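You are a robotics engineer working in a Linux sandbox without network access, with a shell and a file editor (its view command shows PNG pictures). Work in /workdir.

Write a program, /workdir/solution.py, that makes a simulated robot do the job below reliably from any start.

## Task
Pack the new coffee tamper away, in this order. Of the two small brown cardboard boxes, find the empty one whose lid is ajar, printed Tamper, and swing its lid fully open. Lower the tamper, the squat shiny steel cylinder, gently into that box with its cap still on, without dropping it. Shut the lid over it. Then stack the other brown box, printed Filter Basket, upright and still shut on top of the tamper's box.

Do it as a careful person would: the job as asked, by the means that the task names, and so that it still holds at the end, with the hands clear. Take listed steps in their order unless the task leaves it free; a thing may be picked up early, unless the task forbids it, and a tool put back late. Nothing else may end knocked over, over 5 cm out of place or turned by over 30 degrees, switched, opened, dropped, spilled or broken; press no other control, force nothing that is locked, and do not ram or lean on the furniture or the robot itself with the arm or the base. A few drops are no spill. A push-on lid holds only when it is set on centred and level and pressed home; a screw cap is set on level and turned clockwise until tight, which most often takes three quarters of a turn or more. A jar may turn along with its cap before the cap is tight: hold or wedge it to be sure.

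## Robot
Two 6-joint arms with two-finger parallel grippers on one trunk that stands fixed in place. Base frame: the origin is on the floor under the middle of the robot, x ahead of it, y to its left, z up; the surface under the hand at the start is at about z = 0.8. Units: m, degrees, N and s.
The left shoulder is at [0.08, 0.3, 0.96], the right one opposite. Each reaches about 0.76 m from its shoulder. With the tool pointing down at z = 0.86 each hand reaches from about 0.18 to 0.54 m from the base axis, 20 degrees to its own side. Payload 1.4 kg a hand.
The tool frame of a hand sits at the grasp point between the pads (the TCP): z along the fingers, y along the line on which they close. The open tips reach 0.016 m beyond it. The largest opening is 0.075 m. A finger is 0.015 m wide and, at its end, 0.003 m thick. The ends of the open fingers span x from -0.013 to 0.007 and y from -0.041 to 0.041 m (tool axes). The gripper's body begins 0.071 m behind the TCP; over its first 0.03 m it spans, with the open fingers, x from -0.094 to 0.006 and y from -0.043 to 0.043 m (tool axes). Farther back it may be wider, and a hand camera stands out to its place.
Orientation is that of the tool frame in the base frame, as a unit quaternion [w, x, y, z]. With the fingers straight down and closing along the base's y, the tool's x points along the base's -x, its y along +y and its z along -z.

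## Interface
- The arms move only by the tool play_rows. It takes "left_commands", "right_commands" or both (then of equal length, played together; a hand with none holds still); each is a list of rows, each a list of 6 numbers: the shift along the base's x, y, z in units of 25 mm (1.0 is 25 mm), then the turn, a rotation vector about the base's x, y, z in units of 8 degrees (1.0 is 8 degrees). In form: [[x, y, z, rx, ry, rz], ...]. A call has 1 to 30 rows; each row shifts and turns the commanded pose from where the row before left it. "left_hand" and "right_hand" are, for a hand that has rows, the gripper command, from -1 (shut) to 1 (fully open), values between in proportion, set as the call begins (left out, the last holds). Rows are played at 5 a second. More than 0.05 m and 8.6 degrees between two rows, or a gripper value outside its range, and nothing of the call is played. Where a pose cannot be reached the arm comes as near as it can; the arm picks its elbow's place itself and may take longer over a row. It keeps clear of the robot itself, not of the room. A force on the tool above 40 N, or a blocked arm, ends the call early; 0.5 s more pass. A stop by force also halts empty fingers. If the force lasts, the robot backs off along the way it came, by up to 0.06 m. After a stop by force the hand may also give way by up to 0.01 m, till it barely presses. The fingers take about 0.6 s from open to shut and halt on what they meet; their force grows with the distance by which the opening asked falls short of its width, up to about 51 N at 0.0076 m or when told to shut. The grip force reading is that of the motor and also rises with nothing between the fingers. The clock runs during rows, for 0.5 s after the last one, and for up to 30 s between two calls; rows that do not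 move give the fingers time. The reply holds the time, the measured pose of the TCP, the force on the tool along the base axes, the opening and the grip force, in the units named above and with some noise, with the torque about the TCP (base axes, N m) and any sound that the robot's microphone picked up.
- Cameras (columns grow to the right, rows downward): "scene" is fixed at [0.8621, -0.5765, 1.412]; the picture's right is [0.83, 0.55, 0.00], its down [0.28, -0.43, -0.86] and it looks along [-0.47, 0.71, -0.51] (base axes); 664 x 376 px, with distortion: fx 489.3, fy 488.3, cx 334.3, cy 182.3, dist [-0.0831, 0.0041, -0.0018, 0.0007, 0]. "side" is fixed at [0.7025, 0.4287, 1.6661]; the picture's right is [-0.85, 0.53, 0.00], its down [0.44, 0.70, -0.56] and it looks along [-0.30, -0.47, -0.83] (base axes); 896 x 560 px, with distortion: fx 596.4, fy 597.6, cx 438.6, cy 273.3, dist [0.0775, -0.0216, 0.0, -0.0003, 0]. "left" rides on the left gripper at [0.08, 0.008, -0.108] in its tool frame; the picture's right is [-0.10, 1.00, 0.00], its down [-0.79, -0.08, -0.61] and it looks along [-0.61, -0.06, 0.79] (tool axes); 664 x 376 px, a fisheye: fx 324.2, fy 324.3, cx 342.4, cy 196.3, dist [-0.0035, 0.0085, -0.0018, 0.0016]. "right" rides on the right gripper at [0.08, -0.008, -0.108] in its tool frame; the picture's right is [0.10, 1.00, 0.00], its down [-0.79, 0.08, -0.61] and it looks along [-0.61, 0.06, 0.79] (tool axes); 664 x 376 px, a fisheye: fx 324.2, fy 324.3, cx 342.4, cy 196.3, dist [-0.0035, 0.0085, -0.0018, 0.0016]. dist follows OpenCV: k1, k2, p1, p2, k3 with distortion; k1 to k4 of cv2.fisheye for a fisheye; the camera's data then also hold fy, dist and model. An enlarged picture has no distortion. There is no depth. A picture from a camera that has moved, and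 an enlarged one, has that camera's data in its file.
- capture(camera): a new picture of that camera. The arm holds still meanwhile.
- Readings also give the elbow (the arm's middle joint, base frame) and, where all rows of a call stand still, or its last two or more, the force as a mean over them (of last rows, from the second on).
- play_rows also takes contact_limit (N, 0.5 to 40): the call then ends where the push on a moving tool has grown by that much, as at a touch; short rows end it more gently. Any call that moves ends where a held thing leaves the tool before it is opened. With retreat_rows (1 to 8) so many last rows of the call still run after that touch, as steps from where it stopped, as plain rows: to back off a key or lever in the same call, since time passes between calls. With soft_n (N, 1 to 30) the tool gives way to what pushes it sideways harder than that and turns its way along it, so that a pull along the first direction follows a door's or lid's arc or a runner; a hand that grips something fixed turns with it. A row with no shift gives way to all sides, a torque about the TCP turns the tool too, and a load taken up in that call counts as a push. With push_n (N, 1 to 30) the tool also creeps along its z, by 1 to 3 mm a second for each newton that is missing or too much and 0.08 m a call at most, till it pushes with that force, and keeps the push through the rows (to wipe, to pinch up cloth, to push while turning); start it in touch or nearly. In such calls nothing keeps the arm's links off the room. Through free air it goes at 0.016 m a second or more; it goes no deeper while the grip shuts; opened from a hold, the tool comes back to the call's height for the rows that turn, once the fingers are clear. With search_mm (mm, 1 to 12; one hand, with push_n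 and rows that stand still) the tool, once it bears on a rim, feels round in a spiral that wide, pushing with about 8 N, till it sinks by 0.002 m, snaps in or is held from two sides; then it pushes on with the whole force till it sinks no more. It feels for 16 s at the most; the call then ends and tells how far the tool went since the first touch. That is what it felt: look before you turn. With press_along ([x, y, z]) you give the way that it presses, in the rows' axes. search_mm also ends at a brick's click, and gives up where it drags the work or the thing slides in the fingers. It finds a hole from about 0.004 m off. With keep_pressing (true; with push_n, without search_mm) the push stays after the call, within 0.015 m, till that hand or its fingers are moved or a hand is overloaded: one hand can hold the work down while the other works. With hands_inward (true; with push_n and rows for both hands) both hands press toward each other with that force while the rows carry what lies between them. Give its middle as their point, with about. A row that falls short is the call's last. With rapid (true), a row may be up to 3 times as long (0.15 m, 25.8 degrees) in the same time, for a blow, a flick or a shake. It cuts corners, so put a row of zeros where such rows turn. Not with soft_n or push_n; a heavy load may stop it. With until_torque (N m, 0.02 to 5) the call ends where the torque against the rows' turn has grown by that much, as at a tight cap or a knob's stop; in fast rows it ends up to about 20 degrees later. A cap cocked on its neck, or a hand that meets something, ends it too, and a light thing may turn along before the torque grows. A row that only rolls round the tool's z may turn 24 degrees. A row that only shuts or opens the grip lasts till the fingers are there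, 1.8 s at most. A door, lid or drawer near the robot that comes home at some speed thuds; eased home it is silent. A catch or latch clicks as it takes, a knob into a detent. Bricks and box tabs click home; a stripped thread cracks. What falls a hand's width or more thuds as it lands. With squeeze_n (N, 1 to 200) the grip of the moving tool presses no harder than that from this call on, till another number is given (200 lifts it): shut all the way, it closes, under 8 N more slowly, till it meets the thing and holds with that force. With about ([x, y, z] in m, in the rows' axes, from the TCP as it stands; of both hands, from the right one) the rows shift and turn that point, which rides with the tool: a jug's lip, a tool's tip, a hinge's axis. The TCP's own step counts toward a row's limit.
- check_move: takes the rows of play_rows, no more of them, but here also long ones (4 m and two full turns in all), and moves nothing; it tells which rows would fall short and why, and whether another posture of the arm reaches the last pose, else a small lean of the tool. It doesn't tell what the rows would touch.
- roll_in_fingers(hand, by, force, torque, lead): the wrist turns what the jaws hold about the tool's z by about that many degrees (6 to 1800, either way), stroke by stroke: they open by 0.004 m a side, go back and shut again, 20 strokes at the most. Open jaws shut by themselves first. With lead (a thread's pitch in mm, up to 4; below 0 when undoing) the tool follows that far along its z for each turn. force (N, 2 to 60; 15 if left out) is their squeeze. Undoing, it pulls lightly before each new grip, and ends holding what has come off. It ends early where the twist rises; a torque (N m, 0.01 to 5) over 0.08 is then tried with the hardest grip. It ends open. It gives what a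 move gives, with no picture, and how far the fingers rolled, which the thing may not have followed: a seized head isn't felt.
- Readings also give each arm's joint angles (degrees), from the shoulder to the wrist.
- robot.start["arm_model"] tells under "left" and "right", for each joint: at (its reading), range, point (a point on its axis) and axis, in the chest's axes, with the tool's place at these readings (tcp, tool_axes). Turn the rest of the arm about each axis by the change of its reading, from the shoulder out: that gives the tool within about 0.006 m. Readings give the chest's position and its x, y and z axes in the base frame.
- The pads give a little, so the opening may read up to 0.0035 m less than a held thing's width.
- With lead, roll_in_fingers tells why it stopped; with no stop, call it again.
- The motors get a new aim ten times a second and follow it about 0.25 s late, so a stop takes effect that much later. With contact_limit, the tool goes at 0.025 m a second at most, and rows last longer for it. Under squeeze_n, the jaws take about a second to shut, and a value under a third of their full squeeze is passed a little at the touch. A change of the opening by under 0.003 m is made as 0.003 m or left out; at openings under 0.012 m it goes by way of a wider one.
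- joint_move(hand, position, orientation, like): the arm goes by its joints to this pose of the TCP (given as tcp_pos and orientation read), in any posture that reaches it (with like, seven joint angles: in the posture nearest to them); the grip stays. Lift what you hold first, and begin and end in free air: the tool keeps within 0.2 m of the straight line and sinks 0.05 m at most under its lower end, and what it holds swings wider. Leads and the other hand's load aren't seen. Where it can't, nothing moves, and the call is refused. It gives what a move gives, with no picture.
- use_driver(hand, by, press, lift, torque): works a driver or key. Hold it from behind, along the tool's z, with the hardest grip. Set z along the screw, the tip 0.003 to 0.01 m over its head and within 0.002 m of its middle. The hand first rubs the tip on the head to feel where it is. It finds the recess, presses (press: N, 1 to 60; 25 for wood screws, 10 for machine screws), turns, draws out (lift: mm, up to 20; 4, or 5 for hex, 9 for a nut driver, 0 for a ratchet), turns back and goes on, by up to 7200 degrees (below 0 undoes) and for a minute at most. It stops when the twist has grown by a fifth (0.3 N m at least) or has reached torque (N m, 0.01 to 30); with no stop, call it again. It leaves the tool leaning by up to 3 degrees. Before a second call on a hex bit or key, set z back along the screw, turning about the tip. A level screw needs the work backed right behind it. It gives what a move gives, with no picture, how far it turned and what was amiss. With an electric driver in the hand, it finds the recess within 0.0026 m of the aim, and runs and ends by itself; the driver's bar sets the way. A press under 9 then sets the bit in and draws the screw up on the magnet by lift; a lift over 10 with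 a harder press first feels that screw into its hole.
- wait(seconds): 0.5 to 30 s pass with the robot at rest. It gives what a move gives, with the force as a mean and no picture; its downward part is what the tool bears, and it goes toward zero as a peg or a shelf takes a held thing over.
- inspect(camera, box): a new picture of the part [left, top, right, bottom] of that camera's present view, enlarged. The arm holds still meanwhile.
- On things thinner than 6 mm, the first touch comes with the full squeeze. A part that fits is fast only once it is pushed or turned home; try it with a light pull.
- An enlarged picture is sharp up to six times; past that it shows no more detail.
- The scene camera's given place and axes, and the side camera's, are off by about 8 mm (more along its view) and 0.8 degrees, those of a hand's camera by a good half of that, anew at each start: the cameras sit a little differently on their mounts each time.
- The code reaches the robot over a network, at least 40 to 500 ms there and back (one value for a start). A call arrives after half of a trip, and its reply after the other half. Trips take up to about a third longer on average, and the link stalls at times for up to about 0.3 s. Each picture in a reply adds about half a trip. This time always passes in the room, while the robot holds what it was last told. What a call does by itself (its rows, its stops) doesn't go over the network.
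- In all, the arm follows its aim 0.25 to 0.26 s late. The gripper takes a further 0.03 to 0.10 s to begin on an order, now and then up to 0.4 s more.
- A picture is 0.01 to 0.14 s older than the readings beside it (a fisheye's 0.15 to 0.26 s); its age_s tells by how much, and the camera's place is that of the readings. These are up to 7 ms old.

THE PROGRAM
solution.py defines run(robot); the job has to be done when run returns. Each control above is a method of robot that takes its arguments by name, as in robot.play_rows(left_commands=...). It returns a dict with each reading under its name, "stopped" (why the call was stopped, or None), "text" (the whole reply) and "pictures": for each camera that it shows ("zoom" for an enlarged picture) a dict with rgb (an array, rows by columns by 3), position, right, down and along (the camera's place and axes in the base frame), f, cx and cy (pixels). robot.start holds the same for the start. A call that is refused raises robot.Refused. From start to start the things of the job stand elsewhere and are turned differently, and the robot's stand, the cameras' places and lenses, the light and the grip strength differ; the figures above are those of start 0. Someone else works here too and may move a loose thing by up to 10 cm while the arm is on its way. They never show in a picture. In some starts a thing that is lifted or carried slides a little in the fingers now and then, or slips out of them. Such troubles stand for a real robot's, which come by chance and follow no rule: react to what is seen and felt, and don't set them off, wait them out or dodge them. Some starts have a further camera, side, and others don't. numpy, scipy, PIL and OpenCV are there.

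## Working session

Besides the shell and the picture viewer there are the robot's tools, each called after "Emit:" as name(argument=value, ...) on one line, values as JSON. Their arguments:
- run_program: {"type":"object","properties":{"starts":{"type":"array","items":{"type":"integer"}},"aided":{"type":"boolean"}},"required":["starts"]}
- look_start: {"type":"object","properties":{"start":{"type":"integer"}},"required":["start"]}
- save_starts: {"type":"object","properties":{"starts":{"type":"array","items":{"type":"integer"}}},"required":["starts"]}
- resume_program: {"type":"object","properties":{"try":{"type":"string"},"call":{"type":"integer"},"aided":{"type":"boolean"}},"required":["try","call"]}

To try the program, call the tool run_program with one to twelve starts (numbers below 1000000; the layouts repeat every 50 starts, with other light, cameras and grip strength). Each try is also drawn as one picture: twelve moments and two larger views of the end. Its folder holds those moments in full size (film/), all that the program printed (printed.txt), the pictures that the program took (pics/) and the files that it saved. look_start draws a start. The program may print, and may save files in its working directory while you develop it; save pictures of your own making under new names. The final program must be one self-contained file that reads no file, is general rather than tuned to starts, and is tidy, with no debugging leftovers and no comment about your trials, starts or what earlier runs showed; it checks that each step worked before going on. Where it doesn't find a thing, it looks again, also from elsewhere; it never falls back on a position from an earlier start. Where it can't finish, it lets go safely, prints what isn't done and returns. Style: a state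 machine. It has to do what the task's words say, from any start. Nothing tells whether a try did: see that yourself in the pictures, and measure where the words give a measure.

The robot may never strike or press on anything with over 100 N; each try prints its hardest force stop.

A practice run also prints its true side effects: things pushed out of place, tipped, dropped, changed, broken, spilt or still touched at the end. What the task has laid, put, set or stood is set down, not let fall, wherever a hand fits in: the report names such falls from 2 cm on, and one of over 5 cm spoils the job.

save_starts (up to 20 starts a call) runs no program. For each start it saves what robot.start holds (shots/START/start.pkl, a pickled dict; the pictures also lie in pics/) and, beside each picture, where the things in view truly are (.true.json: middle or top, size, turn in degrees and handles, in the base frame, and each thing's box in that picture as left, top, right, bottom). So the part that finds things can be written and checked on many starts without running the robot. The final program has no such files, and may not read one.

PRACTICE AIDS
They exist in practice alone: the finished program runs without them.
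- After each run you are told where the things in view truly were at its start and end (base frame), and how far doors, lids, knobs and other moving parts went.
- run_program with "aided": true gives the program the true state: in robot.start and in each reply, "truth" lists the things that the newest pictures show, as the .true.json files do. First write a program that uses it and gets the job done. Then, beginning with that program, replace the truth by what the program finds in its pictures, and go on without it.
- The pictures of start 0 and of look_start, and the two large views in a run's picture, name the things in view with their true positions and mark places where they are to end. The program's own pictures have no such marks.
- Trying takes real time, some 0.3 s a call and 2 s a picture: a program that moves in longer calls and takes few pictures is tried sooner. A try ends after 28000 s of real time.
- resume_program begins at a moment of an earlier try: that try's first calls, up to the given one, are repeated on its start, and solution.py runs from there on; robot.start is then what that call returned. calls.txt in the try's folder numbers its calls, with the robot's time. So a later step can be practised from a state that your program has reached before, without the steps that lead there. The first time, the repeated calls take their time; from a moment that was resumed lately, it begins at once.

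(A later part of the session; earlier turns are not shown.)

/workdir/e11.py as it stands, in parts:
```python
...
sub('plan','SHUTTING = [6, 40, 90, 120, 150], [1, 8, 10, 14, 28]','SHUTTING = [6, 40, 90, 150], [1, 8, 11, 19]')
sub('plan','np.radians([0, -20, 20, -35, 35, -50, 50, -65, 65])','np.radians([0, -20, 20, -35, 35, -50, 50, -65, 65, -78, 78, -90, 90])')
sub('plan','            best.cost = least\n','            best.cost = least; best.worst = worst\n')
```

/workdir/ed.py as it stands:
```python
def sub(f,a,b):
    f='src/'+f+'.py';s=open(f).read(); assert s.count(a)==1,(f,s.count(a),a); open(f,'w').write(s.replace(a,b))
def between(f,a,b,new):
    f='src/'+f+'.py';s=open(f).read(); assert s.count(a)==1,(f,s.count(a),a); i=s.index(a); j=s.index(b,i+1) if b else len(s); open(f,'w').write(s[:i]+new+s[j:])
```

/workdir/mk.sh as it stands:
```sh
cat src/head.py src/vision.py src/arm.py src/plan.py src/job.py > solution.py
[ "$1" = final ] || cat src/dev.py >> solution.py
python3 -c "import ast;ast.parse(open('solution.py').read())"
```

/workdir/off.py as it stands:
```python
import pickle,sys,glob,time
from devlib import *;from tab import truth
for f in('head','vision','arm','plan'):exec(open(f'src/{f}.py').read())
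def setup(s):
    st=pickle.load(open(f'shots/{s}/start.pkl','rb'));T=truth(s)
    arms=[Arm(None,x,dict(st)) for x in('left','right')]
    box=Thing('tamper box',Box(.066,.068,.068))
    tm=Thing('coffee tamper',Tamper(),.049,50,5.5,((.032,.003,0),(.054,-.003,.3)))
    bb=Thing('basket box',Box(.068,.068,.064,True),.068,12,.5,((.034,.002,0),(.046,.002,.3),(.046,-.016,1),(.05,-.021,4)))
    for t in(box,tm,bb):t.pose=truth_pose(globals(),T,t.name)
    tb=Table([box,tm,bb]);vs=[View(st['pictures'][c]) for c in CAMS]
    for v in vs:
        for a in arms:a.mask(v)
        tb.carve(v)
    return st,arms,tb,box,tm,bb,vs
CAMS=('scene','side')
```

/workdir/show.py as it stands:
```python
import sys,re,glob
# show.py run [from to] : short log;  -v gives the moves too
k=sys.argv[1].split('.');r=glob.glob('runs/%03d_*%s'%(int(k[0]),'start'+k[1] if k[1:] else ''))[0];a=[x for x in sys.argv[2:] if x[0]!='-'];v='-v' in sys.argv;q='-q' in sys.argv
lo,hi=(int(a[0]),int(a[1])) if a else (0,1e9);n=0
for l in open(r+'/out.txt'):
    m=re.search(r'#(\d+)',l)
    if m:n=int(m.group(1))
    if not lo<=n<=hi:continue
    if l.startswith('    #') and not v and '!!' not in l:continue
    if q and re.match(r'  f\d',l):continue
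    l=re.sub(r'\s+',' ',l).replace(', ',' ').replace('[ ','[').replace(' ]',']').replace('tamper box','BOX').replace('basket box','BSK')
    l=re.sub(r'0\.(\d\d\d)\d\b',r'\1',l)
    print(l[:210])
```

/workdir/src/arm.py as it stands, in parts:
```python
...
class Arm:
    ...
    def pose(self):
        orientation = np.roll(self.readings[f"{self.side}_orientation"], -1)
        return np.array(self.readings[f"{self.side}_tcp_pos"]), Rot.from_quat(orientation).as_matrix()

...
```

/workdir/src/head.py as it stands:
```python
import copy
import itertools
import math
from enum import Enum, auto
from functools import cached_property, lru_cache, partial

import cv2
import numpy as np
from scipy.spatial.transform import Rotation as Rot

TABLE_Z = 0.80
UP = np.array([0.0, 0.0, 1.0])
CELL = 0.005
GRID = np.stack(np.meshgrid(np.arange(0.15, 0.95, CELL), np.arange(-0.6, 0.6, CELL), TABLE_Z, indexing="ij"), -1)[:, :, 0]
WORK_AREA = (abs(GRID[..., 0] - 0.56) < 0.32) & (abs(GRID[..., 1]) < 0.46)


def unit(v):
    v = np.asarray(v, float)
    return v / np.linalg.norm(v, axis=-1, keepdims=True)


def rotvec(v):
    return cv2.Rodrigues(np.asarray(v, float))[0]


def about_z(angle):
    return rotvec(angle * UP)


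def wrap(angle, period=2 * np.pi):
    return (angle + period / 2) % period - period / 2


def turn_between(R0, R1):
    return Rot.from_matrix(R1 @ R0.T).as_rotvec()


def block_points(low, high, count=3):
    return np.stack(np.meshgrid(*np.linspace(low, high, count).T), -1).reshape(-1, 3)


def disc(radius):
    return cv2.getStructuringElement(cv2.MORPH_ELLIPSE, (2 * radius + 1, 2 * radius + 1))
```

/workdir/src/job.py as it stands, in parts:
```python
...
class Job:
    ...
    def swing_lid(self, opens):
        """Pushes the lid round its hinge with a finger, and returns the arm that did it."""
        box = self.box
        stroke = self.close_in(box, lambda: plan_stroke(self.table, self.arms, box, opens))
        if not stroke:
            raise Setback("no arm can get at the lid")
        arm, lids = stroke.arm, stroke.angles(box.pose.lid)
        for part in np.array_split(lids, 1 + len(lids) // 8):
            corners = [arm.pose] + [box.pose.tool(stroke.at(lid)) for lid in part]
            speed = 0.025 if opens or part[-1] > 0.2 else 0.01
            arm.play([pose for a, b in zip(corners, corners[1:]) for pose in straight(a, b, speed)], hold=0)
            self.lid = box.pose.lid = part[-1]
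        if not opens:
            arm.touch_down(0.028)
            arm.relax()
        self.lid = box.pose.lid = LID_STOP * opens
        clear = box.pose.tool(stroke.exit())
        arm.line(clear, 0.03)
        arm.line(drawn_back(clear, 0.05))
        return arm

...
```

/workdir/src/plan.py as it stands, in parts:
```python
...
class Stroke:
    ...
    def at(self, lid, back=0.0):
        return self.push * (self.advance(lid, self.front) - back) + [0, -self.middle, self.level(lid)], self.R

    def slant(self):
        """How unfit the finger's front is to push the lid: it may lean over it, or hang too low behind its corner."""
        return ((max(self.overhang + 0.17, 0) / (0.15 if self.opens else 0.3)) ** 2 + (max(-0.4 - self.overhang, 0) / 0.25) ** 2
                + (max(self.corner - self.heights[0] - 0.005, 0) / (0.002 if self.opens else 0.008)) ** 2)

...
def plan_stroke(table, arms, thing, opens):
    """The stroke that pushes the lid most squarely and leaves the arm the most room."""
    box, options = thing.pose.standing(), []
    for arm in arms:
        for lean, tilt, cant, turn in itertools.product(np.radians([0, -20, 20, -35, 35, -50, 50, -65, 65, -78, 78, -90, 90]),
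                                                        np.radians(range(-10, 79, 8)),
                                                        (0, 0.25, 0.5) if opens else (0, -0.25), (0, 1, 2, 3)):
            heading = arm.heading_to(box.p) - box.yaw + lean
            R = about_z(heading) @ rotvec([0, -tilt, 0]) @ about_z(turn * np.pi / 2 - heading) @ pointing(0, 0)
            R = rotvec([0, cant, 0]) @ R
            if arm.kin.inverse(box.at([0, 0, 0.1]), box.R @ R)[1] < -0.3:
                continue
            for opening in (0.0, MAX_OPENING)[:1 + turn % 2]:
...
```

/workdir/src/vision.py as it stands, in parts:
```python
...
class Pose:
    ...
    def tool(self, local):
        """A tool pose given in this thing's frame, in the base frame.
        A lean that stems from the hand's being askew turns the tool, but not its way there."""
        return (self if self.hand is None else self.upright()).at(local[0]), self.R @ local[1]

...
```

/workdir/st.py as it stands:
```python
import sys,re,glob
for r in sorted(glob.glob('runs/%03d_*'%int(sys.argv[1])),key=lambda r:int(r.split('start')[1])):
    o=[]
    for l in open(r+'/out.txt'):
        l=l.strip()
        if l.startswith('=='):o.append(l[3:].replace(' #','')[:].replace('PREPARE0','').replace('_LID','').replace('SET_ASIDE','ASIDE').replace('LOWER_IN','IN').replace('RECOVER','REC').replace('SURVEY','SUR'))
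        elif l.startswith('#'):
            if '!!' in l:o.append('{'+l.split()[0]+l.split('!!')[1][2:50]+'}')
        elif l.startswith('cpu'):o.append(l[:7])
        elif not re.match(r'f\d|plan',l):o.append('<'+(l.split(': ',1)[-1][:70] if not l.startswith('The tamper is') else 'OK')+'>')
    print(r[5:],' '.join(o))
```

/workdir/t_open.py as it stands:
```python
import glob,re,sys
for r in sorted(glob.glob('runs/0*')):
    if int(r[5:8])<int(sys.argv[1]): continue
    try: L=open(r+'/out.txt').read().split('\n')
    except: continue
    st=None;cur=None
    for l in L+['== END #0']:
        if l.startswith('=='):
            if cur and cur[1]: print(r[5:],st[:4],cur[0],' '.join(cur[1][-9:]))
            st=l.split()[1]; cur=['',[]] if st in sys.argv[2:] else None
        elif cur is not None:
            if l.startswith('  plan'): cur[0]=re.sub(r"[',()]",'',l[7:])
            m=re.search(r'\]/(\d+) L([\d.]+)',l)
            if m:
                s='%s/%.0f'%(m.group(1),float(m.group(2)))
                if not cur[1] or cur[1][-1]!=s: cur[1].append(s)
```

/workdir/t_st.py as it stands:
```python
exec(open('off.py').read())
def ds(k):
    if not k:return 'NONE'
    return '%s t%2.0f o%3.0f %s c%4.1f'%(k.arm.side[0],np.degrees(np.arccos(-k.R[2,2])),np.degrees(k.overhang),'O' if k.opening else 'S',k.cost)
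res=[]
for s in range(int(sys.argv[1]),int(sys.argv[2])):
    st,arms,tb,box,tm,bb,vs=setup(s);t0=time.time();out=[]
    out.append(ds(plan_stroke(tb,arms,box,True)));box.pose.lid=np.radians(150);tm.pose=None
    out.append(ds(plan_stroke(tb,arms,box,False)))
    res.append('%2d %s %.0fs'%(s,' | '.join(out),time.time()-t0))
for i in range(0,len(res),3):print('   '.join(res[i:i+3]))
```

```bash
cd /workdir && cat > e12.py <<'E'
from ed import *
sub('plan','np.radians([0, -20, 20, -35, 35, -50, 50, -65, 65, -78, 78, -90, 90])','np.radians([0, -20, 20, -35, 35, -50, 50, -65, 65])')
sub('plan','''    def slant(self):''','''    def pushing(self, lid):
        """A finger that leans over a wide open lid can only drag it up, so it has to bear on its edge."""
        lead = np.interp(self.overhang, [0, 0.8], [0, 0.008]) * np.interp(np.degrees(lid), [80, 120], [0, 1])
        return self.at(lid, 0.0 if self.opens else -lead)

    def slant(self):''')
sub('job','box.pose.tool(stroke.at(lid)) for lid in part','box.pose.tool(stroke.pushing(lid)) for lid in part')
E
python3 e12.py; sh mk.sh; for i in 21 22 28 34 47; do python3 t_st.py $i $((i+1)); done
```

```text
21 r t44 o -9 S c 0.7 | r t66 o 28 O c12.3 2s
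22 r t30 o-13 S c 0.5 | r t40 o 42 S c11.2 2s
28 r t30 o-13 S c 0.4 | r t30 o 31 S c 7.1 2s
34 r t22 o-22 O c 0.2 | r t22 o 23 S c 4.6 2s
47 r t22 o-22 O c 0.2 | r t22 o 23 S c 4.6 2s
```

Emit:
run_program(starts=[71,72,78,84,97,119,18,20], aided=true)

```text
start 71: the program ran to its end; ended at 323 s after 180 calls; force stops 0; side effects: none; picture: runs/027_start71/film.png
truly, at the start (base frame, m): tamper box lid middle [0.592, -0.213, 0.894], turned to 44.3 degrees (shut 0.0, open 150.0); coffee tamper middle [0.701, 0.008, 0.845], turned -70.0 degrees; tamper box middle [0.587, -0.212, 0.834], turned 78.0 degrees; basket box middle [0.521, 0.272, 0.832], turned 156.0 degrees; basket box lid middle [0.519, 0.268, 0.864], turned to -0.0 degrees (shut 0.0, open 150.0); tamping mat middle [0.61, -0.38, 0.803], turned -86.0 degrees; espresso cup middle [0.575, 0.46, 0.828], turned 180.0 degrees; espresso cup middle [0.59, 0.55, 0.828], turned 110.0 degrees; milk pitcher middle [0.701, 0.435, 0.847], turned 60.0 degrees; kitchen scale middle [0.63, -0.61, 0.809], turned -90.0 degrees; kitchen scale tare button middle [0.544, -0.665, 0.819], slid to -0.0 (shut 0.0, open 0.002); bubble wrap middle [0.694, 0.031, 0.803], its own corners [[0.645, 0.128, 0.809], [0.647, -0.067, 0.809], [0.753, -0.07, 0.803], [0.745, 0.129, 0.803]], 100% lying open; teaspoon middle [0.765, -0.41, 0.807], turned -10.0 degrees; tamper cap middle [0.701, 0.008, 0.818], turned -70.0 degrees; sugar bowl middle [0.79, -0.495, 0.82], turned -90.0 degrees
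truly, at the end (base frame, m): tamper box lid middle [0.588, -0.213, 0.868], turned to -0.0 degrees (shut 0.0, open 150.0); tamper box middle [0.592, -0.213, 0.834], turned 81.0 degrees; basket box middle [0.596, -0.215, 0.901], turned 82.0 degrees; basket box lid middle [0.592, -0.215, 0.934], turned to 0.1 degrees (shut 0.0, open 150.0); espresso cup middle [0.575, 0.46, 0.828], turned 180.0 degrees; tamping mat middle [0.61, -0.38, 0.803], turned -86.0 degrees; espresso cup middle [0.59, 0.55, 0.828], turned 110.0 degrees
truly, parts that move: tamper box lid turns from 0 (shut) to 150 (open) degrees: 44.3 at the start, -0 to 150 on the way, -0 at the end; basket box lid turns from 0 (shut) to 150 (open) degrees: -0 at the start, -0 to 0.4 on the way, 0.1 at the end; kitchen scale tare button slides from 0 (shut) to 2 (open) mm: -0 at the start, -0 to -0 on the way, -0 at the end; brew lever turns from 0 (shut) to 62 (open) degrees: -0 at the start, -0 to -0 on the way, -0 at the end

start 72: the program ran to its end; ended at 151 s after 85 calls; force stops 0; side effects: none; picture: runs/027_start72/film.png
truly, at the start (base frame, m): tamper box lid middle [0.568, -0.207, 0.894], turned to 44.3 degrees (shut 0.0, open 150.0); coffee tamper middle [0.651, -0.042, 0.845], turned -70.0 degrees; tamper box middle [0.563, -0.207, 0.834], turned 92.0 degrees; basket box middle [0.672, 0.157, 0.832], turned 140.0 degrees; espresso cup middle [0.525, 0.41, 0.828], turned 180.0 degrees; tamping mat middle [0.56, -0.43, 0.803], turned -86.0 degrees; espresso cup middle [0.54, 0.5, 0.828], turned 110.0 degrees; milk pitcher middle [0.651, 0.385, 0.847], turned 60.0 degrees; basket box lid middle [0.669, 0.154, 0.864], turned to -0.0 degrees (shut 0.0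, open 150.0); tamper cap middle [0.651, -0.042, 0.818], turned -70.0 degrees; bubble wrap middle [0.644, -0.019, 0.803], its own corners [[0.595, 0.078, 0.809], [0.597, -0.117, 0.809], [0.703, -0.12, 0.803], [0.695, 0.079, 0.803]], 100% lying open; teaspoon middle [0.715, -0.46, 0.807], turned -10.0 degrees; brew lever middle [0.597, 0.62, 1.048], turned to -0.0 degrees (shut 0.0, open 62.0); kitchen scale middle [0.58, -0.66, 0.809], turned -90.0 degrees; sugar bowl middle [0.74, -0.545, 0.82], turned -90.0 degrees; kitchen scale tare button middle [0.494, -0.715, 0.819], slid to -0.0 (shut 0.0, open 0.002)
truly, at the end (base frame, m): tamper box lid middle [0.72, -0.252, 0.888], turned to 150.0 degrees (shut 0.0, open 150.0); coffee tamper middle [0.651, -0.042, 0.845], turned -70.0 degrees; tamper box middle [0.656, -0.256, 0.834], turned 93.0 degrees; basket box middle [0.672, 0.157, 0.832], turned 140.0 degrees; espresso cup middle [0.525, 0.41, 0.828], turned 180.0 degrees; espresso cup middle [0.54, 0.5, 0.828], turned 110.0 degrees; tamping mat middle [0.56, -0.43, 0.803], turned -86.0 degrees; milk pitcher middle [0.651, 0.385, 0.847], turned 60.0 degrees; brew lever middle [0.597, 0.62, 1.048], turned to -0.0 degrees (shut 0.0, open 62.0)
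truly, parts that move: tamper box lid turns from 0 (shut) to 150 (open) degrees: 44.3 at the start, 41.7 to 150 on the way, 150 at the end; basket box lid turns from 0 (shut) to 150 (open) degrees: -0 at the start, -0 to -0 on the way, -0 at the end; brew lever turns from 0 (shut) to 62 (open) degrees: -0 at the start, -0 to -0 on the way, -0 at the end; kitchen scale tare button slides from 0 (shut) to 2 (open) mm: -0 at the start, -0 to -0 on the way, -0 at the end

start 78: the program ran to its end; ended at 340 s after 190 calls; force stops 0; side effects: none; picture: runs/027_start78/film.png
truly, at the start (base frame, m): tamper box lid middle [0.529, -0.19, 0.894], turned to 44.3 degrees (shut 0.0, open 150.0); coffee tamper middle [0.651, -0.042, 0.845], turned -70.0 degrees; tamper box middle [0.524, -0.19, 0.834], turned 87.0 degrees; basket box middle [0.666, 0.247, 0.832], turned 24.0 degrees; espresso cup middle [0.525, 0.41, 0.828], turned 180.0 degrees; tamping mat middle [0.56, -0.43, 0.803], turned -86.0 degrees; espresso cup middle [0.54, 0.5, 0.828], turned 110.0 degrees; basket box lid middle [0.664, 0.251, 0.864], turned to -0.0 degrees (shut 0.0, open 150.0); milk pitcher middle [0.651, 0.385, 0.847], turned 60.0 degrees; tamper cap middle [0.651, -0.042, 0.818], turned -70.0 degrees; bubble wrap middle [0.644, -0.019, 0.803], its own corners [[0.595, 0.078, 0.809], [0.597, -0.117, 0.809], [0.703, -0.12, 0.803], [0.695, 0.079, 0.803]], 100% lying open; teaspoon middle [0.715, -0.46, 0.807], turned -10.0 degrees; brew lever middle [0.597, 0.62, 1.048], turned to -0.0 degrees (shut 0.0, open 62.0); kitchen scale middle [0.58, -0.66, 0.809], turned -90.0 degrees; sugar bowl middle [0.74, -0.545, 0.82], turned -90.0 degrees; kitchen scale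 tare button middle [0.494, -0.715, 0.819], slid to -0.0 (shut 0.0, open 0.002)
truly, at the end (base frame, m): tamper box lid middle [0.526, -0.189, 0.868], turned to -0.0 degrees (shut 0.0, open 150.0); tamper box middle [0.531, -0.189, 0.834], turned 89.0 degrees; basket box middle [0.537, -0.188, 0.901], turned -90.0 degrees; basket box lid middle [0.541, -0.188, 0.934], turned to -0.0 degrees (shut 0.0, open 150.0); espresso cup middle [0.525, 0.41, 0.828], turned 180.0 degrees; espresso cup middle [0.54, 0.5, 0.828], turned 110.0 degrees; tamping mat middle [0.56, -0.43, 0.803], turned -86.0 degrees; milk pitcher middle [0.651, 0.385, 0.847], turned 60.0 degrees; brew lever middle [0.597, 0.62, 1.048], turned to -0.0 degrees (shut 0.0, open 62.0)
truly, parts that move: tamper box lid turns from 0 (shut) to 150 (open) degrees: 44.3 at the start, -0 to 150 on the way, -0 at the end; basket box lid turns from 0 (shut) to 150 (open) degrees: -0 at the start, -0 to -0 on the way, -0 at the end; brew lever turns from 0 (shut) to 62 (open) degrees: -0 at the start, -0 to -0 on the way, -0 at the end; kitchen scale tare button slides from 0 (shut) to 2 (open) mm: -0 at the start, -0 to -0 on the way, -0 at the end; steam wand turns from 0 (shut) to 55 (open) degrees: -0 at the start, -0 to -0 on the way, -0 at the end; steam knob turns from 0 (shut) to 120 (open) degrees: 0 at the start, 0 to 0 on the way, 0 at the end

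start 84: the program ran to its end; ended at 354 s after 195 calls; force stops 0; side effects: none; picture: runs/027_start84/film.png
truly, at the start (base frame, m): tamper box lid middle [0.482, -0.278, 0.894], turned to 44.3 degrees (shut 0.0, open 150.0); coffee tamper middle [0.651, -0.042, 0.845], turned -70.0 degrees; tamper box middle [0.477, -0.278, 0.834], turned 87.0 degrees; basket box middle [0.545, 0.222, 0.832], turned -100.0 degrees; basket box lid middle [0.549, 0.221, 0.864], turned to -0.0 degrees (shut 0.0, open 150.0); espresso cup middle [0.525, 0.41, 0.828], turned 180.0 degrees; espresso cup middle [0.54, 0.5, 0.828], turned 110.0 degrees; milk pitcher middle [0.651, 0.385, 0.847], turned 60.0 degrees; kitchen scale middle [0.58, -0.66, 0.809], turned -90.0 degrees; tamping mat middle [0.56, -0.43, 0.803], turned -86.0 degrees; brew lever middle [0.597, 0.62, 1.048], turned to -0.0 degrees (shut 0.0, open 62.0); bubble wrap middle [0.644, -0.019, 0.803], its own corners [[0.595, 0.078, 0.809], [0.597, -0.117, 0.809], [0.703, -0.12, 0.803], [0.695, 0.079, 0.803]], 100% lying open; sponge middle [0.57, -0.82, 0.816]; tamper cap middle [0.651, -0.042, 0.818], turned -70.0 degrees; glass carafe middle [0.804, 0.472, 0.871], turned -90.0 degrees
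truly, at the end (base frame, m): tamper box lid middle [0.476, -0.278, 0.868], turned to -0.0 degrees (shut 0.0, open 150.0); tamper box middle [0.48, -0.278, 0.834], turned 87.0 degrees; basket box middle [0.478, -0.276, 0.901], turned 178.0 degrees; basket box lid middle [0.477, -0.28, 0.934], turned to -0.0 degrees (shut 0.0, open 150.0); espresso cup middle [0.525, 0.41, 0.828], turned 180.0 degrees; espresso cup middle [0.54, 0.5, 0.828], turned 110.0 degrees; tamping mat middle [0.56, -0.43, 0.803], turned -86.0 degrees; milk pitcher middle [0.651, 0.385, 0.847], turned 60.0 degrees; brew lever middle [0.597, 0.62, 1.048], turned to -0.0 degrees (shut 0.0, open 62.0)
truly, parts that move: tamper box lid turns from 0 (shut) to 150 (open) degrees: 44.3 at the start, -0 to 150 on the way, -0 at the end; basket box lid turns from 0 (shut) to 150 (open) degrees: -0 at the start, -0 to -0 on the way, -0 at the end; brew lever turns from 0 (shut) to 62 (open) degrees: -0 at the start, -0 to -0 on the way, -0 at the end; steam wand turns from 0 (shut) to 55 (open) degrees: -0 at the start, -0 to -0 on the way, -0 at the end

start 97: the program ran to its end; ended at 320 s after 181 calls; force stops 0; side effects: none; picture: runs/027_start97/film.png
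truly, at the start (base frame, m): tamper box lid middle [0.481, -0.286, 0.894], turned to 44.3 degrees (shut 0.0, open 150.0); coffee tamper middle [0.701, -0.042, 0.845], turned -70.0 degrees; tamper box middle [0.476, -0.287, 0.834], turned 97.0 degrees; basket box middle [0.539, 0.077, 0.832], turned 164.0 degrees; espresso cup middle [0.575, 0.41, 0.828], turned 180.0 degrees; basket box lid middle [0.538, 0.073, 0.864], turned to -0.0 degrees (shut 0.0, open 150.0); espresso cup middle [0.59, 0.5, 0.828], turned 110.0 degrees; milk pitcher middle [0.701, 0.385, 0.847], turned 60.0 degrees; kitchen scale tare button middle [0.544, -0.715, 0.819], slid to -0.0 (shut 0.0, open 0.002); kitchen scale middle [0.63, -0.66, 0.809], turned -90.0 degrees; tamping mat middle [0.61, -0.43, 0.803], turned -86.0 degrees; brew lever middle [0.647, 0.62, 1.048], turned to -0.0 degrees (shut 0.0, open 62.0); bubble wrap middle [0.694, -0.019, 0.803], its own corners [[0.645, 0.078, 0.809], [0.647, -0.117, 0.809], [0.753, -0.12, 0.803], [0.745, 0.079, 0.803]], 100% lying open
truly, at the end (base frame, m): tamper box lid middle [0.49, -0.344, 0.868], turned to -0.0 degrees (shut 0.0, open 150.0); coffee tamper middle [0.494, -0.343, 0.842], turned -50.0 degrees; tamper box middle [0.494, -0.343, 0.834], turned 100.0 degrees; basket box middle [0.498, -0.338, 0.901], turned 101.0 degrees; basket box lid middle [0.494, -0.339, 0.934], turned to -0.0 degrees (shut 0.0, open 150.0); espresso cup middle [0.575, 0.41, 0.828], turned 180.0 degrees; tamping mat middle [0.61, -0.43, 0.803], turned -86.0 degrees; espresso cup middle [0.59, 0.5, 0.828], turned 110.0 degrees
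truly, parts that move: tamper box lid turns from 0 (shut) to 150 (open) degrees: 44.3 at the start, -0 to 150 on the way, -0 at the end; basket box lid turns from 0 (shut) to 150 (open) degrees: -0 at the start, -0 to 0.2 on the way, -0 at the end; kitchen scale tare button slides from 0 (shut) to 2 (open) mm: -0 at the start, -0 to -0 on the way, -0 at the end; brew lever turns from 0 (shut) to 62 (open) degrees: -0 at the start, -0 to -0 on the way, -0 at the end

start 119: the program ran to its end; ended at 753 s after 393 calls; force stops 0; side effects: none; picture: runs/027_start119/film.png
truly, at the start (base frame, m): tamper box lid middle [0.595, -0.146, 0.894], turned to 44.3 degrees (shut 0.0, open 150.0); coffee tamper middle [0.701, 0.008, 0.845], turned -70.0 degrees; tamper box middle [0.6, -0.146, 0.834], turned -85.0 degrees; basket box middle [0.728, 0.259, 0.832], turned 82.0 degrees; tamping mat middle [0.61, -0.38, 0.803], turned -86.0 degrees; espresso cup middle [0.575, 0.46, 0.828], turned 180.0 degrees; espresso cup middle [0.59, 0.55, 0.828], turned 110.0 degrees; basket box lid middle [0.724, 0.26, 0.864], turned to -0.0 degrees (shut 0.0, open 150.0); milk pitcher middle [0.701, 0.435, 0.847], turned 60.0 degrees; kitchen scale middle [0.63, -0.61, 0.809], turned -90.0 degrees; kitchen scale tare button middle [0.544, -0.665, 0.819], slid to -0.0 (shut 0.0, open 0.002); bubble wrap middle [0.694, 0.031, 0.803], its own corners [[0.645, 0.128, 0.809], [0.647, -0.067, 0.809], [0.753, -0.07, 0.803], [0.745, 0.129, 0.803]], 100% lying open; teaspoon middle [0.765, -0.41, 0.807], turned -10.0 degrees; tamper cap middle [0.701, 0.008, 0.818], turned -70.0 degrees; sugar bowl middle [0.79, -0.495, 0.82], turned -90.0 degrees
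truly, at the end (base frame, m): 
truly, parts that move: tamper box lid turns from 0 (shut) to 150 (open) degrees: 44.3 at the start, 44.3 to 150 on the way, 149.9 at the end; basket box lid turns from 0 (shut) to 150 (open) degrees: -0 at the start, -0 to -0 on the way, -0 at the end; kitchen scale tare button slides from 0 (shut) to 2 (open) mm: -0 at the start, -0 to -0 on the way, -0 at the end

start 18: the program ran to its end; ended at 300 s after 166 calls; force stops 0; side effects: none; picture: runs/027_start18/film.png
truly, at the start (base frame, m): tamper box lid middle [0.506, -0.195, 0.894], turned to 44.3 degrees (shut 0.0, open 150.0); coffee tamper middle [0.701, 0.008, 0.845], turned -70.0 degrees; tamper box middle [0.509, -0.191, 0.834], turned -35.0 degrees; basket box middle [0.717, 0.189, 0.832], turned -91.0 degrees; tamping mat middle [0.61, -0.38, 0.803], turned -86.0 degrees; espresso cup middle [0.575, 0.46, 0.828], turned 180.0 degrees; espresso cup middle [0.59, 0.55, 0.828], turned 110.0 degrees; basket box lid middle [0.721, 0.189, 0.864], turned to -0.0 degrees (shut 0.0, open 150.0); milk pitcher middle [0.701, 0.435, 0.847], turned 60.0 degrees; kitchen scale middle [0.63, -0.61, 0.809], turned -90.0 degrees; kitchen scale tare button middle [0.544, -0.665, 0.819], slid to -0.0 (shut 0.0, open 0.002); bubble wrap middle [0.694, 0.031, 0.803], its own corners [[0.645, 0.128, 0.809], [0.647, -0.067, 0.809], [0.753, -0.07, 0.803], [0.745, 0.129, 0.803]], 100% lying open; teaspoon middle [0.765, -0.41, 0.807], turned -10.0 degrees; tamper cap middle [0.701, 0.008, 0.818], turned -70.0 degrees; sugar bowl middle [0.79, -0.495, 0.82], turned -90.0 degrees
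truly, at the end (base frame, m): tamper box lid middle [0.511, -0.19, 0.868], turned to -0.0 degrees (shut 0.0, open 150.0); tamper box middle [0.508, -0.193, 0.834], turned -35.0 degrees; basket box middle [0.511, -0.199, 0.901], turned -127.0 degrees; basket box lid middle [0.514, -0.202, 0.934], turned to -0.0 degrees (shut 0.0, open 150.0); espresso cup middle [0.575, 0.46, 0.828], turned 180.0 degrees; tamping mat middle [0.61, -0.38, 0.803], turned -86.0 degrees; espresso cup middle [0.59, 0.55, 0.828], turned 110.0 degrees
truly, parts that move: tamper box lid turns from 0 (shut) to 150 (open) degrees: 44.3 at the start, -0 to 150 on the way, -0 at the end; basket box lid turns from 0 (shut) to 150 (open) degrees: -0 at the start, -0 to 0.1 on the way, -0 at the end; kitchen scale tare button slides from 0 (shut) to 2 (open) mm: -0 at the start, -0 to -0 on the way, -0 at the end; steam wand turns from 0 (shut) to 55 (open) degrees: -0 at the start, -0 to -0 on the way, -0 at the end

start 20: the program ran to its end; ended at 279 s after 155 calls; force stops 0; side effects: none; picture: runs/027_start20/film.png
truly, at the start (base frame, m): tamper box lid middle [0.387, -0.093, 0.894], turned to 44.3 degrees (shut 0.0, open 150.0); coffee tamper middle [0.701, 0.008, 0.845], turned -70.0 degrees; tamper box middle [0.388, -0.088, 0.834], turned -7.0 degrees; basket box middle [0.659, 0.231, 0.832], turned 4.0 degrees; tamping mat middle [0.61, -0.38, 0.803], turned -86.0 degrees; espresso cup middle [0.575, 0.46, 0.828], turned 180.0 degrees; basket box lid middle [0.659, 0.235, 0.864], turned to -0.0 degrees (shut 0.0, open 150.0); espresso cup middle [0.59, 0.55, 0.828], turned 110.0 degrees; milk pitcher middle [0.701, 0.435, 0.847], turned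 60.0 degrees; kitchen scale middle [0.63, -0.61, 0.809], turned -90.0 degrees; kitchen scale tare button middle [0.544, -0.665, 0.819], slid to -0.0 (shut 0.0, open 0.002); bubble wrap middle [0.694, 0.031, 0.803], its own corners [[0.645, 0.128, 0.809], [0.647, -0.067, 0.809], [0.753, -0.07, 0.803], [0.745, 0.129, 0.803]], 100% lying open; teaspoon middle [0.765, -0.41, 0.807], turned -10.0 degrees; tamper cap middle [0.701, 0.008, 0.818], turned -70.0 degrees; sugar bowl middle [0.79, -0.495, 0.82], turned -90.0 degrees
truly, at the end (base frame, m): tamper box lid middle [0.39, -0.087, 0.868], turned to -0.0 degrees (shut 0.0, open 150.0); tamper box middle [0.39, -0.092, 0.834], turned -6.0 degrees; basket box middle [0.389, -0.095, 0.901], turned -10.0 degrees; basket box lid middle [0.39, -0.091, 0.934], turned to -0.0 degrees (shut 0.0, open 150.0); espresso cup middle [0.575, 0.46, 0.828], turned 180.0 degrees; tamping mat middle [0.61, -0.38, 0.803], turned -86.0 degrees; espresso cup middle [0.59, 0.55, 0.828], turned 110.0 degrees
truly, parts that move: tamper box lid turns from 0 (shut) to 150 (open) degrees: 44.3 at the start, -0 to 150 on the way, -0 at the end; basket box lid turns from 0 (shut) to 150 (open) degrees: -0 at the start, -0 to -0 on the way, -0 at the end; kitchen scale tare button slides from 0 (shut) to 2 (open) mm: -0 at the start, -0 to -0 on the way, -0 at the end; steam wand turns from 0 (shut) to 55 (open) degrees: -0 at the start, -0 to -0 on the way, -0 at the end
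```

```bash
cd /workdir; python3 st.py 27 | cut -c1-700; python3 t_open.py 27 SHUT_LID | cut -c1-170
```

```text
027_start18  SUR6 OPEN12 PICK29 ASIDE45 PICK59 IN68 SHUT105 {#128'heard: thud']} PICK134 STACK148 CHECK163 <OK> cpu 24 
027_start20  SUR6 OPEN12 PICK33 ASIDE45 PICK59 IN71 SHUT101 {#118'heard: thud']} PICK123 STACK135 CHECK152 <OK> cpu 18 
027_start71  SUR6 OPEN12 PICK32 ASIDE43 PICK59 IN68 SHUT98 PICK122 ASIDE131 PICK147 STACK159 CHECK177 <OK> cpu 20 
027_start72  SUR6 OPEN12 <the tamper box isn't where it was last seen> REC19 SUR23 OPEN30 PICK46 <no arm can get at the tamper> REC48 SUR52 PICK57 <no arm can get at the tamper> REC59 SUR63 PICK68 <no arm can get at the tamper> REC70 SUR74 PICK79 <no arm can get at the tamper> GIVE_UP81 <lower the tamper into it; shut its lid; stack the basket box on it.> REC81 cpu 20 
027_start78  SUR6 OPEN12 PICK29 ASIDE42 PICK58 IN66 SHUT104 PICK130 ASIDE143 PICK158 STACK170 CHECK187 <OK> cpu 27 
027_start84  SUR6 OPEN14 PICK32 ASIDE48 PICK66 IN82 SHUT112 {#128'heard: thud']} PICK134 ASIDE144 PICK163 STACK175 CHECK190 <OK> cpu 26 
027_start97  SUR6 OPEN12 <the tamper box isn't where it was last seen> REC21 SUR25 OPEN32 PICK49 ASIDE75 PICK85 IN95 SHUT124 {#143'heard: thud']} PICK149 STACK162 CHECK178 <OK> cpu 25 
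027_start119  SUR6 OPEN12 PICK28 ASIDE39 PICK59 IN70 <the tamper keeps meeting the rim> REC128 SUR131 IN135 <the tamper keeps meeting the rim> REC219 SUR222 IN226 <something is in the way of the right hand> REC245 SUR248 IN252 <the tamper keeps meeting the rim> REC313 SUR316 IN320 <the tamper keeps meeting the rim> GIVE_UP372 <lower the tamper into it; shut its lid; stack the basket box on it.> ASIDE372 REC389 cpu 36 
027_start18 SHUT right tilt 22 over -14 0.075 0/128 0/100 0/72 0/54 0/28 0/10 0/6 0/4 0/1
027_start20 SHUT right tilt 22 over -12 0.075 0/150 0/126 0/100 0/75 0/51 0/27 0/5 0/3 0/1
027_start71 SHUT right tilt 66 over 29 0.075 0/149 0/121 0/99 0/78 0/51 0/28 0/4 0/3
027_start78 SHUT right tilt 38 over 38 0.0 0/150 0/120 0/94 0/77 0/54 0/27 0/5 0/0
027_start84 SHUT right tilt 22 over 23 0.0 0/150 0/121 0/96 0/78 0/52 0/26 0/1
027_start97 SHUT right tilt 42 over 9 0.075 0/150 0/129 0/100 0/79 0/53 0/30 0/6 0/4 0/1
```

```bash
cd /workdir && python3 show.py 27.119 59 100 -v | cut -c1-175 | sed 's/ m0\.[0-9]* s0\.[0-9]* l0\.[0-9]*//; s/ op 0[0-9.]* [0-9.]* |//'
```

```text
 f17 #59 fit tamper [469. 3.2 785.5] yaw -11.1 tilt [3.5 -1.8] lid 0.0 v0.83 ERR [11.5 1.4 -8.5] y-0.0 l0.0 
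== PICK #59 
 plan ('right' 30 (0.054 -0.003 0.3) 47 'cost 4.6' None 'turn' -47) 
 #60 t145 l n23 [266 321 987] lag [2.7 -0.6 2.2] F [-1.3 -0.1 -1.8] B[598 -146 834]/0 L150.0 [465 -2 840]/180 
 #61 t150 r n18 [434 -031 0.947] lag [0.1 0.7 1.4] F [-2.9 -2.4 -0.9] B[598 -146 834]/0 L150.0 [465 -2 840]/180 
 f18 #62 fit tamper [463.3 1.1 801.1] yaw -11.1 tilt [1.4 -0.8] lid 0.0 v1.00 ERR [1.8 1. 1.4] y-0.0 l0.0 
 #63 t154 r n12 [461 -004 890] lag [-0.7 -1.1 -0.9] F [-4.5 -4.5 -0.3] B[598 -146 834]/0 L150.0 [465 -2 840]/180 
 f19 #64 fit tamper [462.9 2.3 800.9] yaw -11.1 tilt [1.2 -0.8] lid -0.0 v1.00 ERR [-0.3 3. 0.9] y-0.0 l-0.0 
 #65 t156 r n3 [459 -003 890] lag [-0.2 0.1 -0.5] F [-2.3 -2.0 -0.3] B[598 -146 834]/0 L150.0 [465 -2 840]/180 
 f20 #66 fit tamper [462.8 2.5 800.9] yaw -11.1 tilt [1.3 -0.7] lid 0.0 v1.00 ERR [-0.3 3.5 0.9] y-0.0 l0.0 
 #67 t159 r n6 [458 -003 872] lag [0.3 0.4 -0.7] F [0.0 -0.5 0.9] B[598 -146 834]/0 L150.0 [465 -2 840]/180 
 f21 #68 fit tamper [463.5 2.4 800.8] yaw -11.1 tilt [0.8 -1.] lid 0.0 v1.00 ERR [-0.5 3.1 0.8] y-0.0 l0.0 
 #69 t163 r n7 [458 -003 0.871] lag [0.7 0.5 0.6] F [-0.9 -1.4 1.0] B[598 -146 834]/0 L150.0 [465 -2 840]/180 
 f22 #70 fit tamper [463.2 1.8 800.9] yaw -11.1 tilt [1.1 -0.9] lid 0.0 v0.83 ERR [-0.4 2.7 0.9] y-0.0 l0.0 
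== LOWER_IN #70 
 #71 t171 r n30 [572 -231 978] lag [-0.7 0.1 -18.4] F [8.0 0.6 -2.3] B[598 -146 834]/0 L150.0 [578 -231 946]/179 
 #72 t173 r n4 [572 -231 959] lag [-0.7 0.1 0.1] F [8.4 1.4 -2.1] B[598 -146 834]/0 L150.0 [578 -231 928]/179 
 f23 #73 fit tamper [580.2 -231.8 888.5] yaw -45.5 tilt [1.3 0.3] lid 0.0 v0.84 ERR [3.9 -0.5 0.7] y0.0 l0.0 
 f24 #73 fit BOX [605.7 -145.3 800.6] yaw 1.0 tilt [-0.6 -0.4] lid 151.0 v0.99 ERR [6.1 -0.4 -0.3] y-3.0 l1.0 
 #74 t177 r n11 [594 -147 961] lag [0. 1.1 -2.9] F [-14.8 -6.0 -10.1] B[598 -146 834]/0 L150.0 [602 -149 930]/178 
 #75 t179 r n3 [594 -146 951] lag [-0.1 -0.3 -0.2] F [5.5 0.5 -2.5] B[598 -146 834]/0 L150.0 [602 -148 920]/178 
 f25 #76 fit tamper [604.3 -145.7 881.3] yaw -45.9 tilt [-0.6 -0.2] lid 0.0 v0.84 ERR [1.6 2. 1.2] y0.0 l0.0 
 f26 #76 fit BOX [606.4 -142.2 798.6] yaw 1.1 tilt [-0.8 -0.9] lid 151.3 v0.40 ERR [6.2 1.5 -1.6] y-2.9 l1.3 
 #77 t181 r n3 [595 -144 941] lag [-0.2 -0.1 2.6] F [8.4 2.3 -3.9] B[598 -146 834]/0 L150.0 [603 -146 909]/178 
 f27 #78 fit tamper [605.5 -143.5 870.7] yaw -45.5 tilt [-0.7 -0.8] lid 0.0 v0.84 ERR [1.6 1.6 1.6] y0.0 l0.0 
 f28 #78 fit BOX [607.1 -142.2 798.8] yaw 1.1 tilt [-0.6 -1.] lid 152.5 v0.47 ERR [7.6 1.4 -1.4] y-2.9 l2.5 
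 #79 t184 r n3 [598 -144 0.941] lag [-1.7 -0.2 -3.6] F [2.3 0.8 -2.8] B[598 -146 834]/0 L150.0 [605 -144 910]/178 
 #80 t186 r n7 [599 -143 938] lag [-3.3 -1.4 -6.8] F [6.3 3.5 -1.3] B[599 -146 835]/3 L150.0 [608 -144 906]/177 
 #81 t189 r n8 [606 -0.143 934] lag [-9.8 -1.9 -10.4] F [-1.7 -0.5 -2.2] B[604 -146 839]/10 L150.0 [615 -143 905]/175 
 #82 t191 r n7 [607 -143 937] lag [-1.2 0.6 -2.3] F [-8.7 -1.7 -5.4] B[603 -146 838]/9 L150.0 [615 -143 906]/178 
 #83 t194 r n7 [0.59 -144 940] lag [5.1 -0.3 14.8] F [7.3 2.4 -4.5] B[593 -148 834]/0 L150.0 [596 -147 908]/179 
 #84 t195 r n3 [599 -145 958] lag [-1.8 0.7 -11.1] F [-2.4 -0.6 -7.0] B[593 -148 834]/0 L150.0 [607 -145 927]/177 
 #85 t197 r n3 [595 -145 941] lag [2.3 0.1 8.1] F [-7.6 -2.6 -7.3] B[593 -148 834]/0 L150.0 [602 -144 910]/180 
 #86 t198 r n3 [597 -145 942] lag [0.2 0.4 4.4] F [4.2 1.3 -5.9] B[593 -148 834]/0 L150.0 [603 -144 910]/179 
 #87 t200 r n3 [597 -144 950] lag [-0.4 -0.7 -3.8] F [8.5 3.3 -2.5] B[593 -148 834]/0 L150.0 [605 -144 918]/178 
 #88 t201 r n3 [597 -144 946] lag [0.1 0.2 1.3] F [-0.7 0.1 -4.6] B[593 -148 834]/0 L150.0 [604 -144 915]/178 
 f29 #89 fit tamper [606.8 -143.3 876.2] yaw -45.7 tilt [-0.3 -1.3] lid 0.0 v0.84 ERR [2.4 -0.9 1.1] y0.0 l0.0 
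 f30 #89 fit BOX [600.4 -146. 798.3] yaw 1.0 tilt [0.1 -1.2] lid 152.3 v0.39 ERR [7.7 -1.1 -1.7] y-3.0 l2.3 
 #90 t204 r n4 [590 -148 943] lag [0.3 -0.8 0.2] F [-1.1 0.9 -6.2] B[593 -148 834]/0 L150.0 [596 -147 912]/179 
 #91 t205 r n3 [590 -150 944] lag [-0.2 1.3 -0.3] F [4.5 1.3 -4.7] B[593 -148 834]/0 L150.0 [597 -149 912]/179 
 #92 t207 r n3 [590 -148 944] lag [-0.6 -0.6 -0.4] F [9.8 3.2 -2.3] B[593 -148 834]/0 L150.0 [597 -148 912]/179 
 f31 #93 fit tamper [599.7 -147.3 873.5] yaw -45.7 tilt [-0.1 -1.3] lid 0.0 v0.84 ERR [2.6 -0.9 1.5] y0.0 l0.0 
 f32 #93 fit BOX [601.7 -146.5 798.6] yaw 0.9 tilt [-0. -0.9] lid 153.0 v0.45 ERR [8.6 -0.9 -1.5] y-3.1 l3.0 
 #94 t210 r n6 [590 -148 940] lag [0.6 -0.9 -3.3] F [7.3 2.8 -2.6] B[593 -148 834]/0 L150.0 [597 -149 909]/179 
 #95 t212 r n7 [598 -148 936] lag [-7.5 -1. -5.2] F [6.9 1.8 -1.9] B[599 -148 838]/9 L150.0 [607 -148 905]/177 
 #96 t215 r n7 [0.6 -148 0.938] lag [-1.1 0.6 -1.3] F [-8.1 -2.5 -6.8] B[598 -148 838]/8 L150.0 [607 -148 907]/178 
 #97 t217 r n7 [590 -148 946] lag [1.1 -0.4 8.6] F [2.4 0.2 -7.0] B[593 -149 834]/0 L150.0 [597 -150 914]/180 
 #98 t219 r n3 [591 -147 957] lag [0.2 -1.2 -8.1] F [14.4 3.7 -1.5] B[593 -149 834]/0 L150.0 [598 -149 925]/179 
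 #99 t220 r n3 [0.592 -149 0.952] lag [-0.3 0.6 -1.1] F [1.3 0.6 -2.4] B[593 -149 834]/0 L150.0 [599 -150 921]/179 
 #100 t222 r n3 [590 -149 944] lag [1.1 0.5 5.4] F [-7.9 -3.0 -7.1] B[593 -149 834]/0 L150.0 [597 -151 913]/179 
```

```bash
cd /workdir; wc -l src/*.py; ls runs | tail -12; ls runs/027_start119 | head -60
```

```text
  357 src/arm.py
   89 src/dev.py
   45 src/head.py
  592 src/job.py
  398 src/plan.py
  534 src/vision.py
 2015 total
024_start34
024_start47
025_start0
026_start0
027_start119
027_start18
027_start20
027_start71
027_start72
027_start78
027_start84
027_start97
calls.txt
film
film.png
fit_000.jpg
fit_001.jpg
fit_002.jpg
fit_003.jpg
fit_004.jpg
fit_005.jpg
fit_006.jpg
fit_007.jpg
fit_008.jpg
fit_009.jpg
fit_010.jpg
fit_011.jpg
fit_012.jpg
fit_013.jpg
fit_014.jpg
fit_015.jpg
fit_016.jpg
fit_017.jpg
fit_018.jpg
fit_019.jpg
fit_020.jpg
fit_021.jpg
fit_022.jpg
fit_023.jpg
fit_024.jpg
fit_025.jpg
fit_026.jpg
fit_027.jpg
fit_028.jpg
fit_029.jpg
fit_030.jpg
fit_031.jpg
fit_032.jpg
fit_033.jpg
fit_034.jpg
fit_035.jpg
fit_036.jpg
fit_037.jpg
fit_038.jpg
fit_039.jpg
fit_040.jpg
fit_041.jpg
fit_042.jpg
fit_043.jpg
fit_044.jpg
fit_045.jpg
fit_046.jpg
fit_047.jpg
fit_048.jpg
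fit_049.jpg
fit_050.jpg
fit_051.jpg
fit_052.jpg
fit_053.jpg
fit_054.jpg
fit_055.jpg
fit_056.jpg
```

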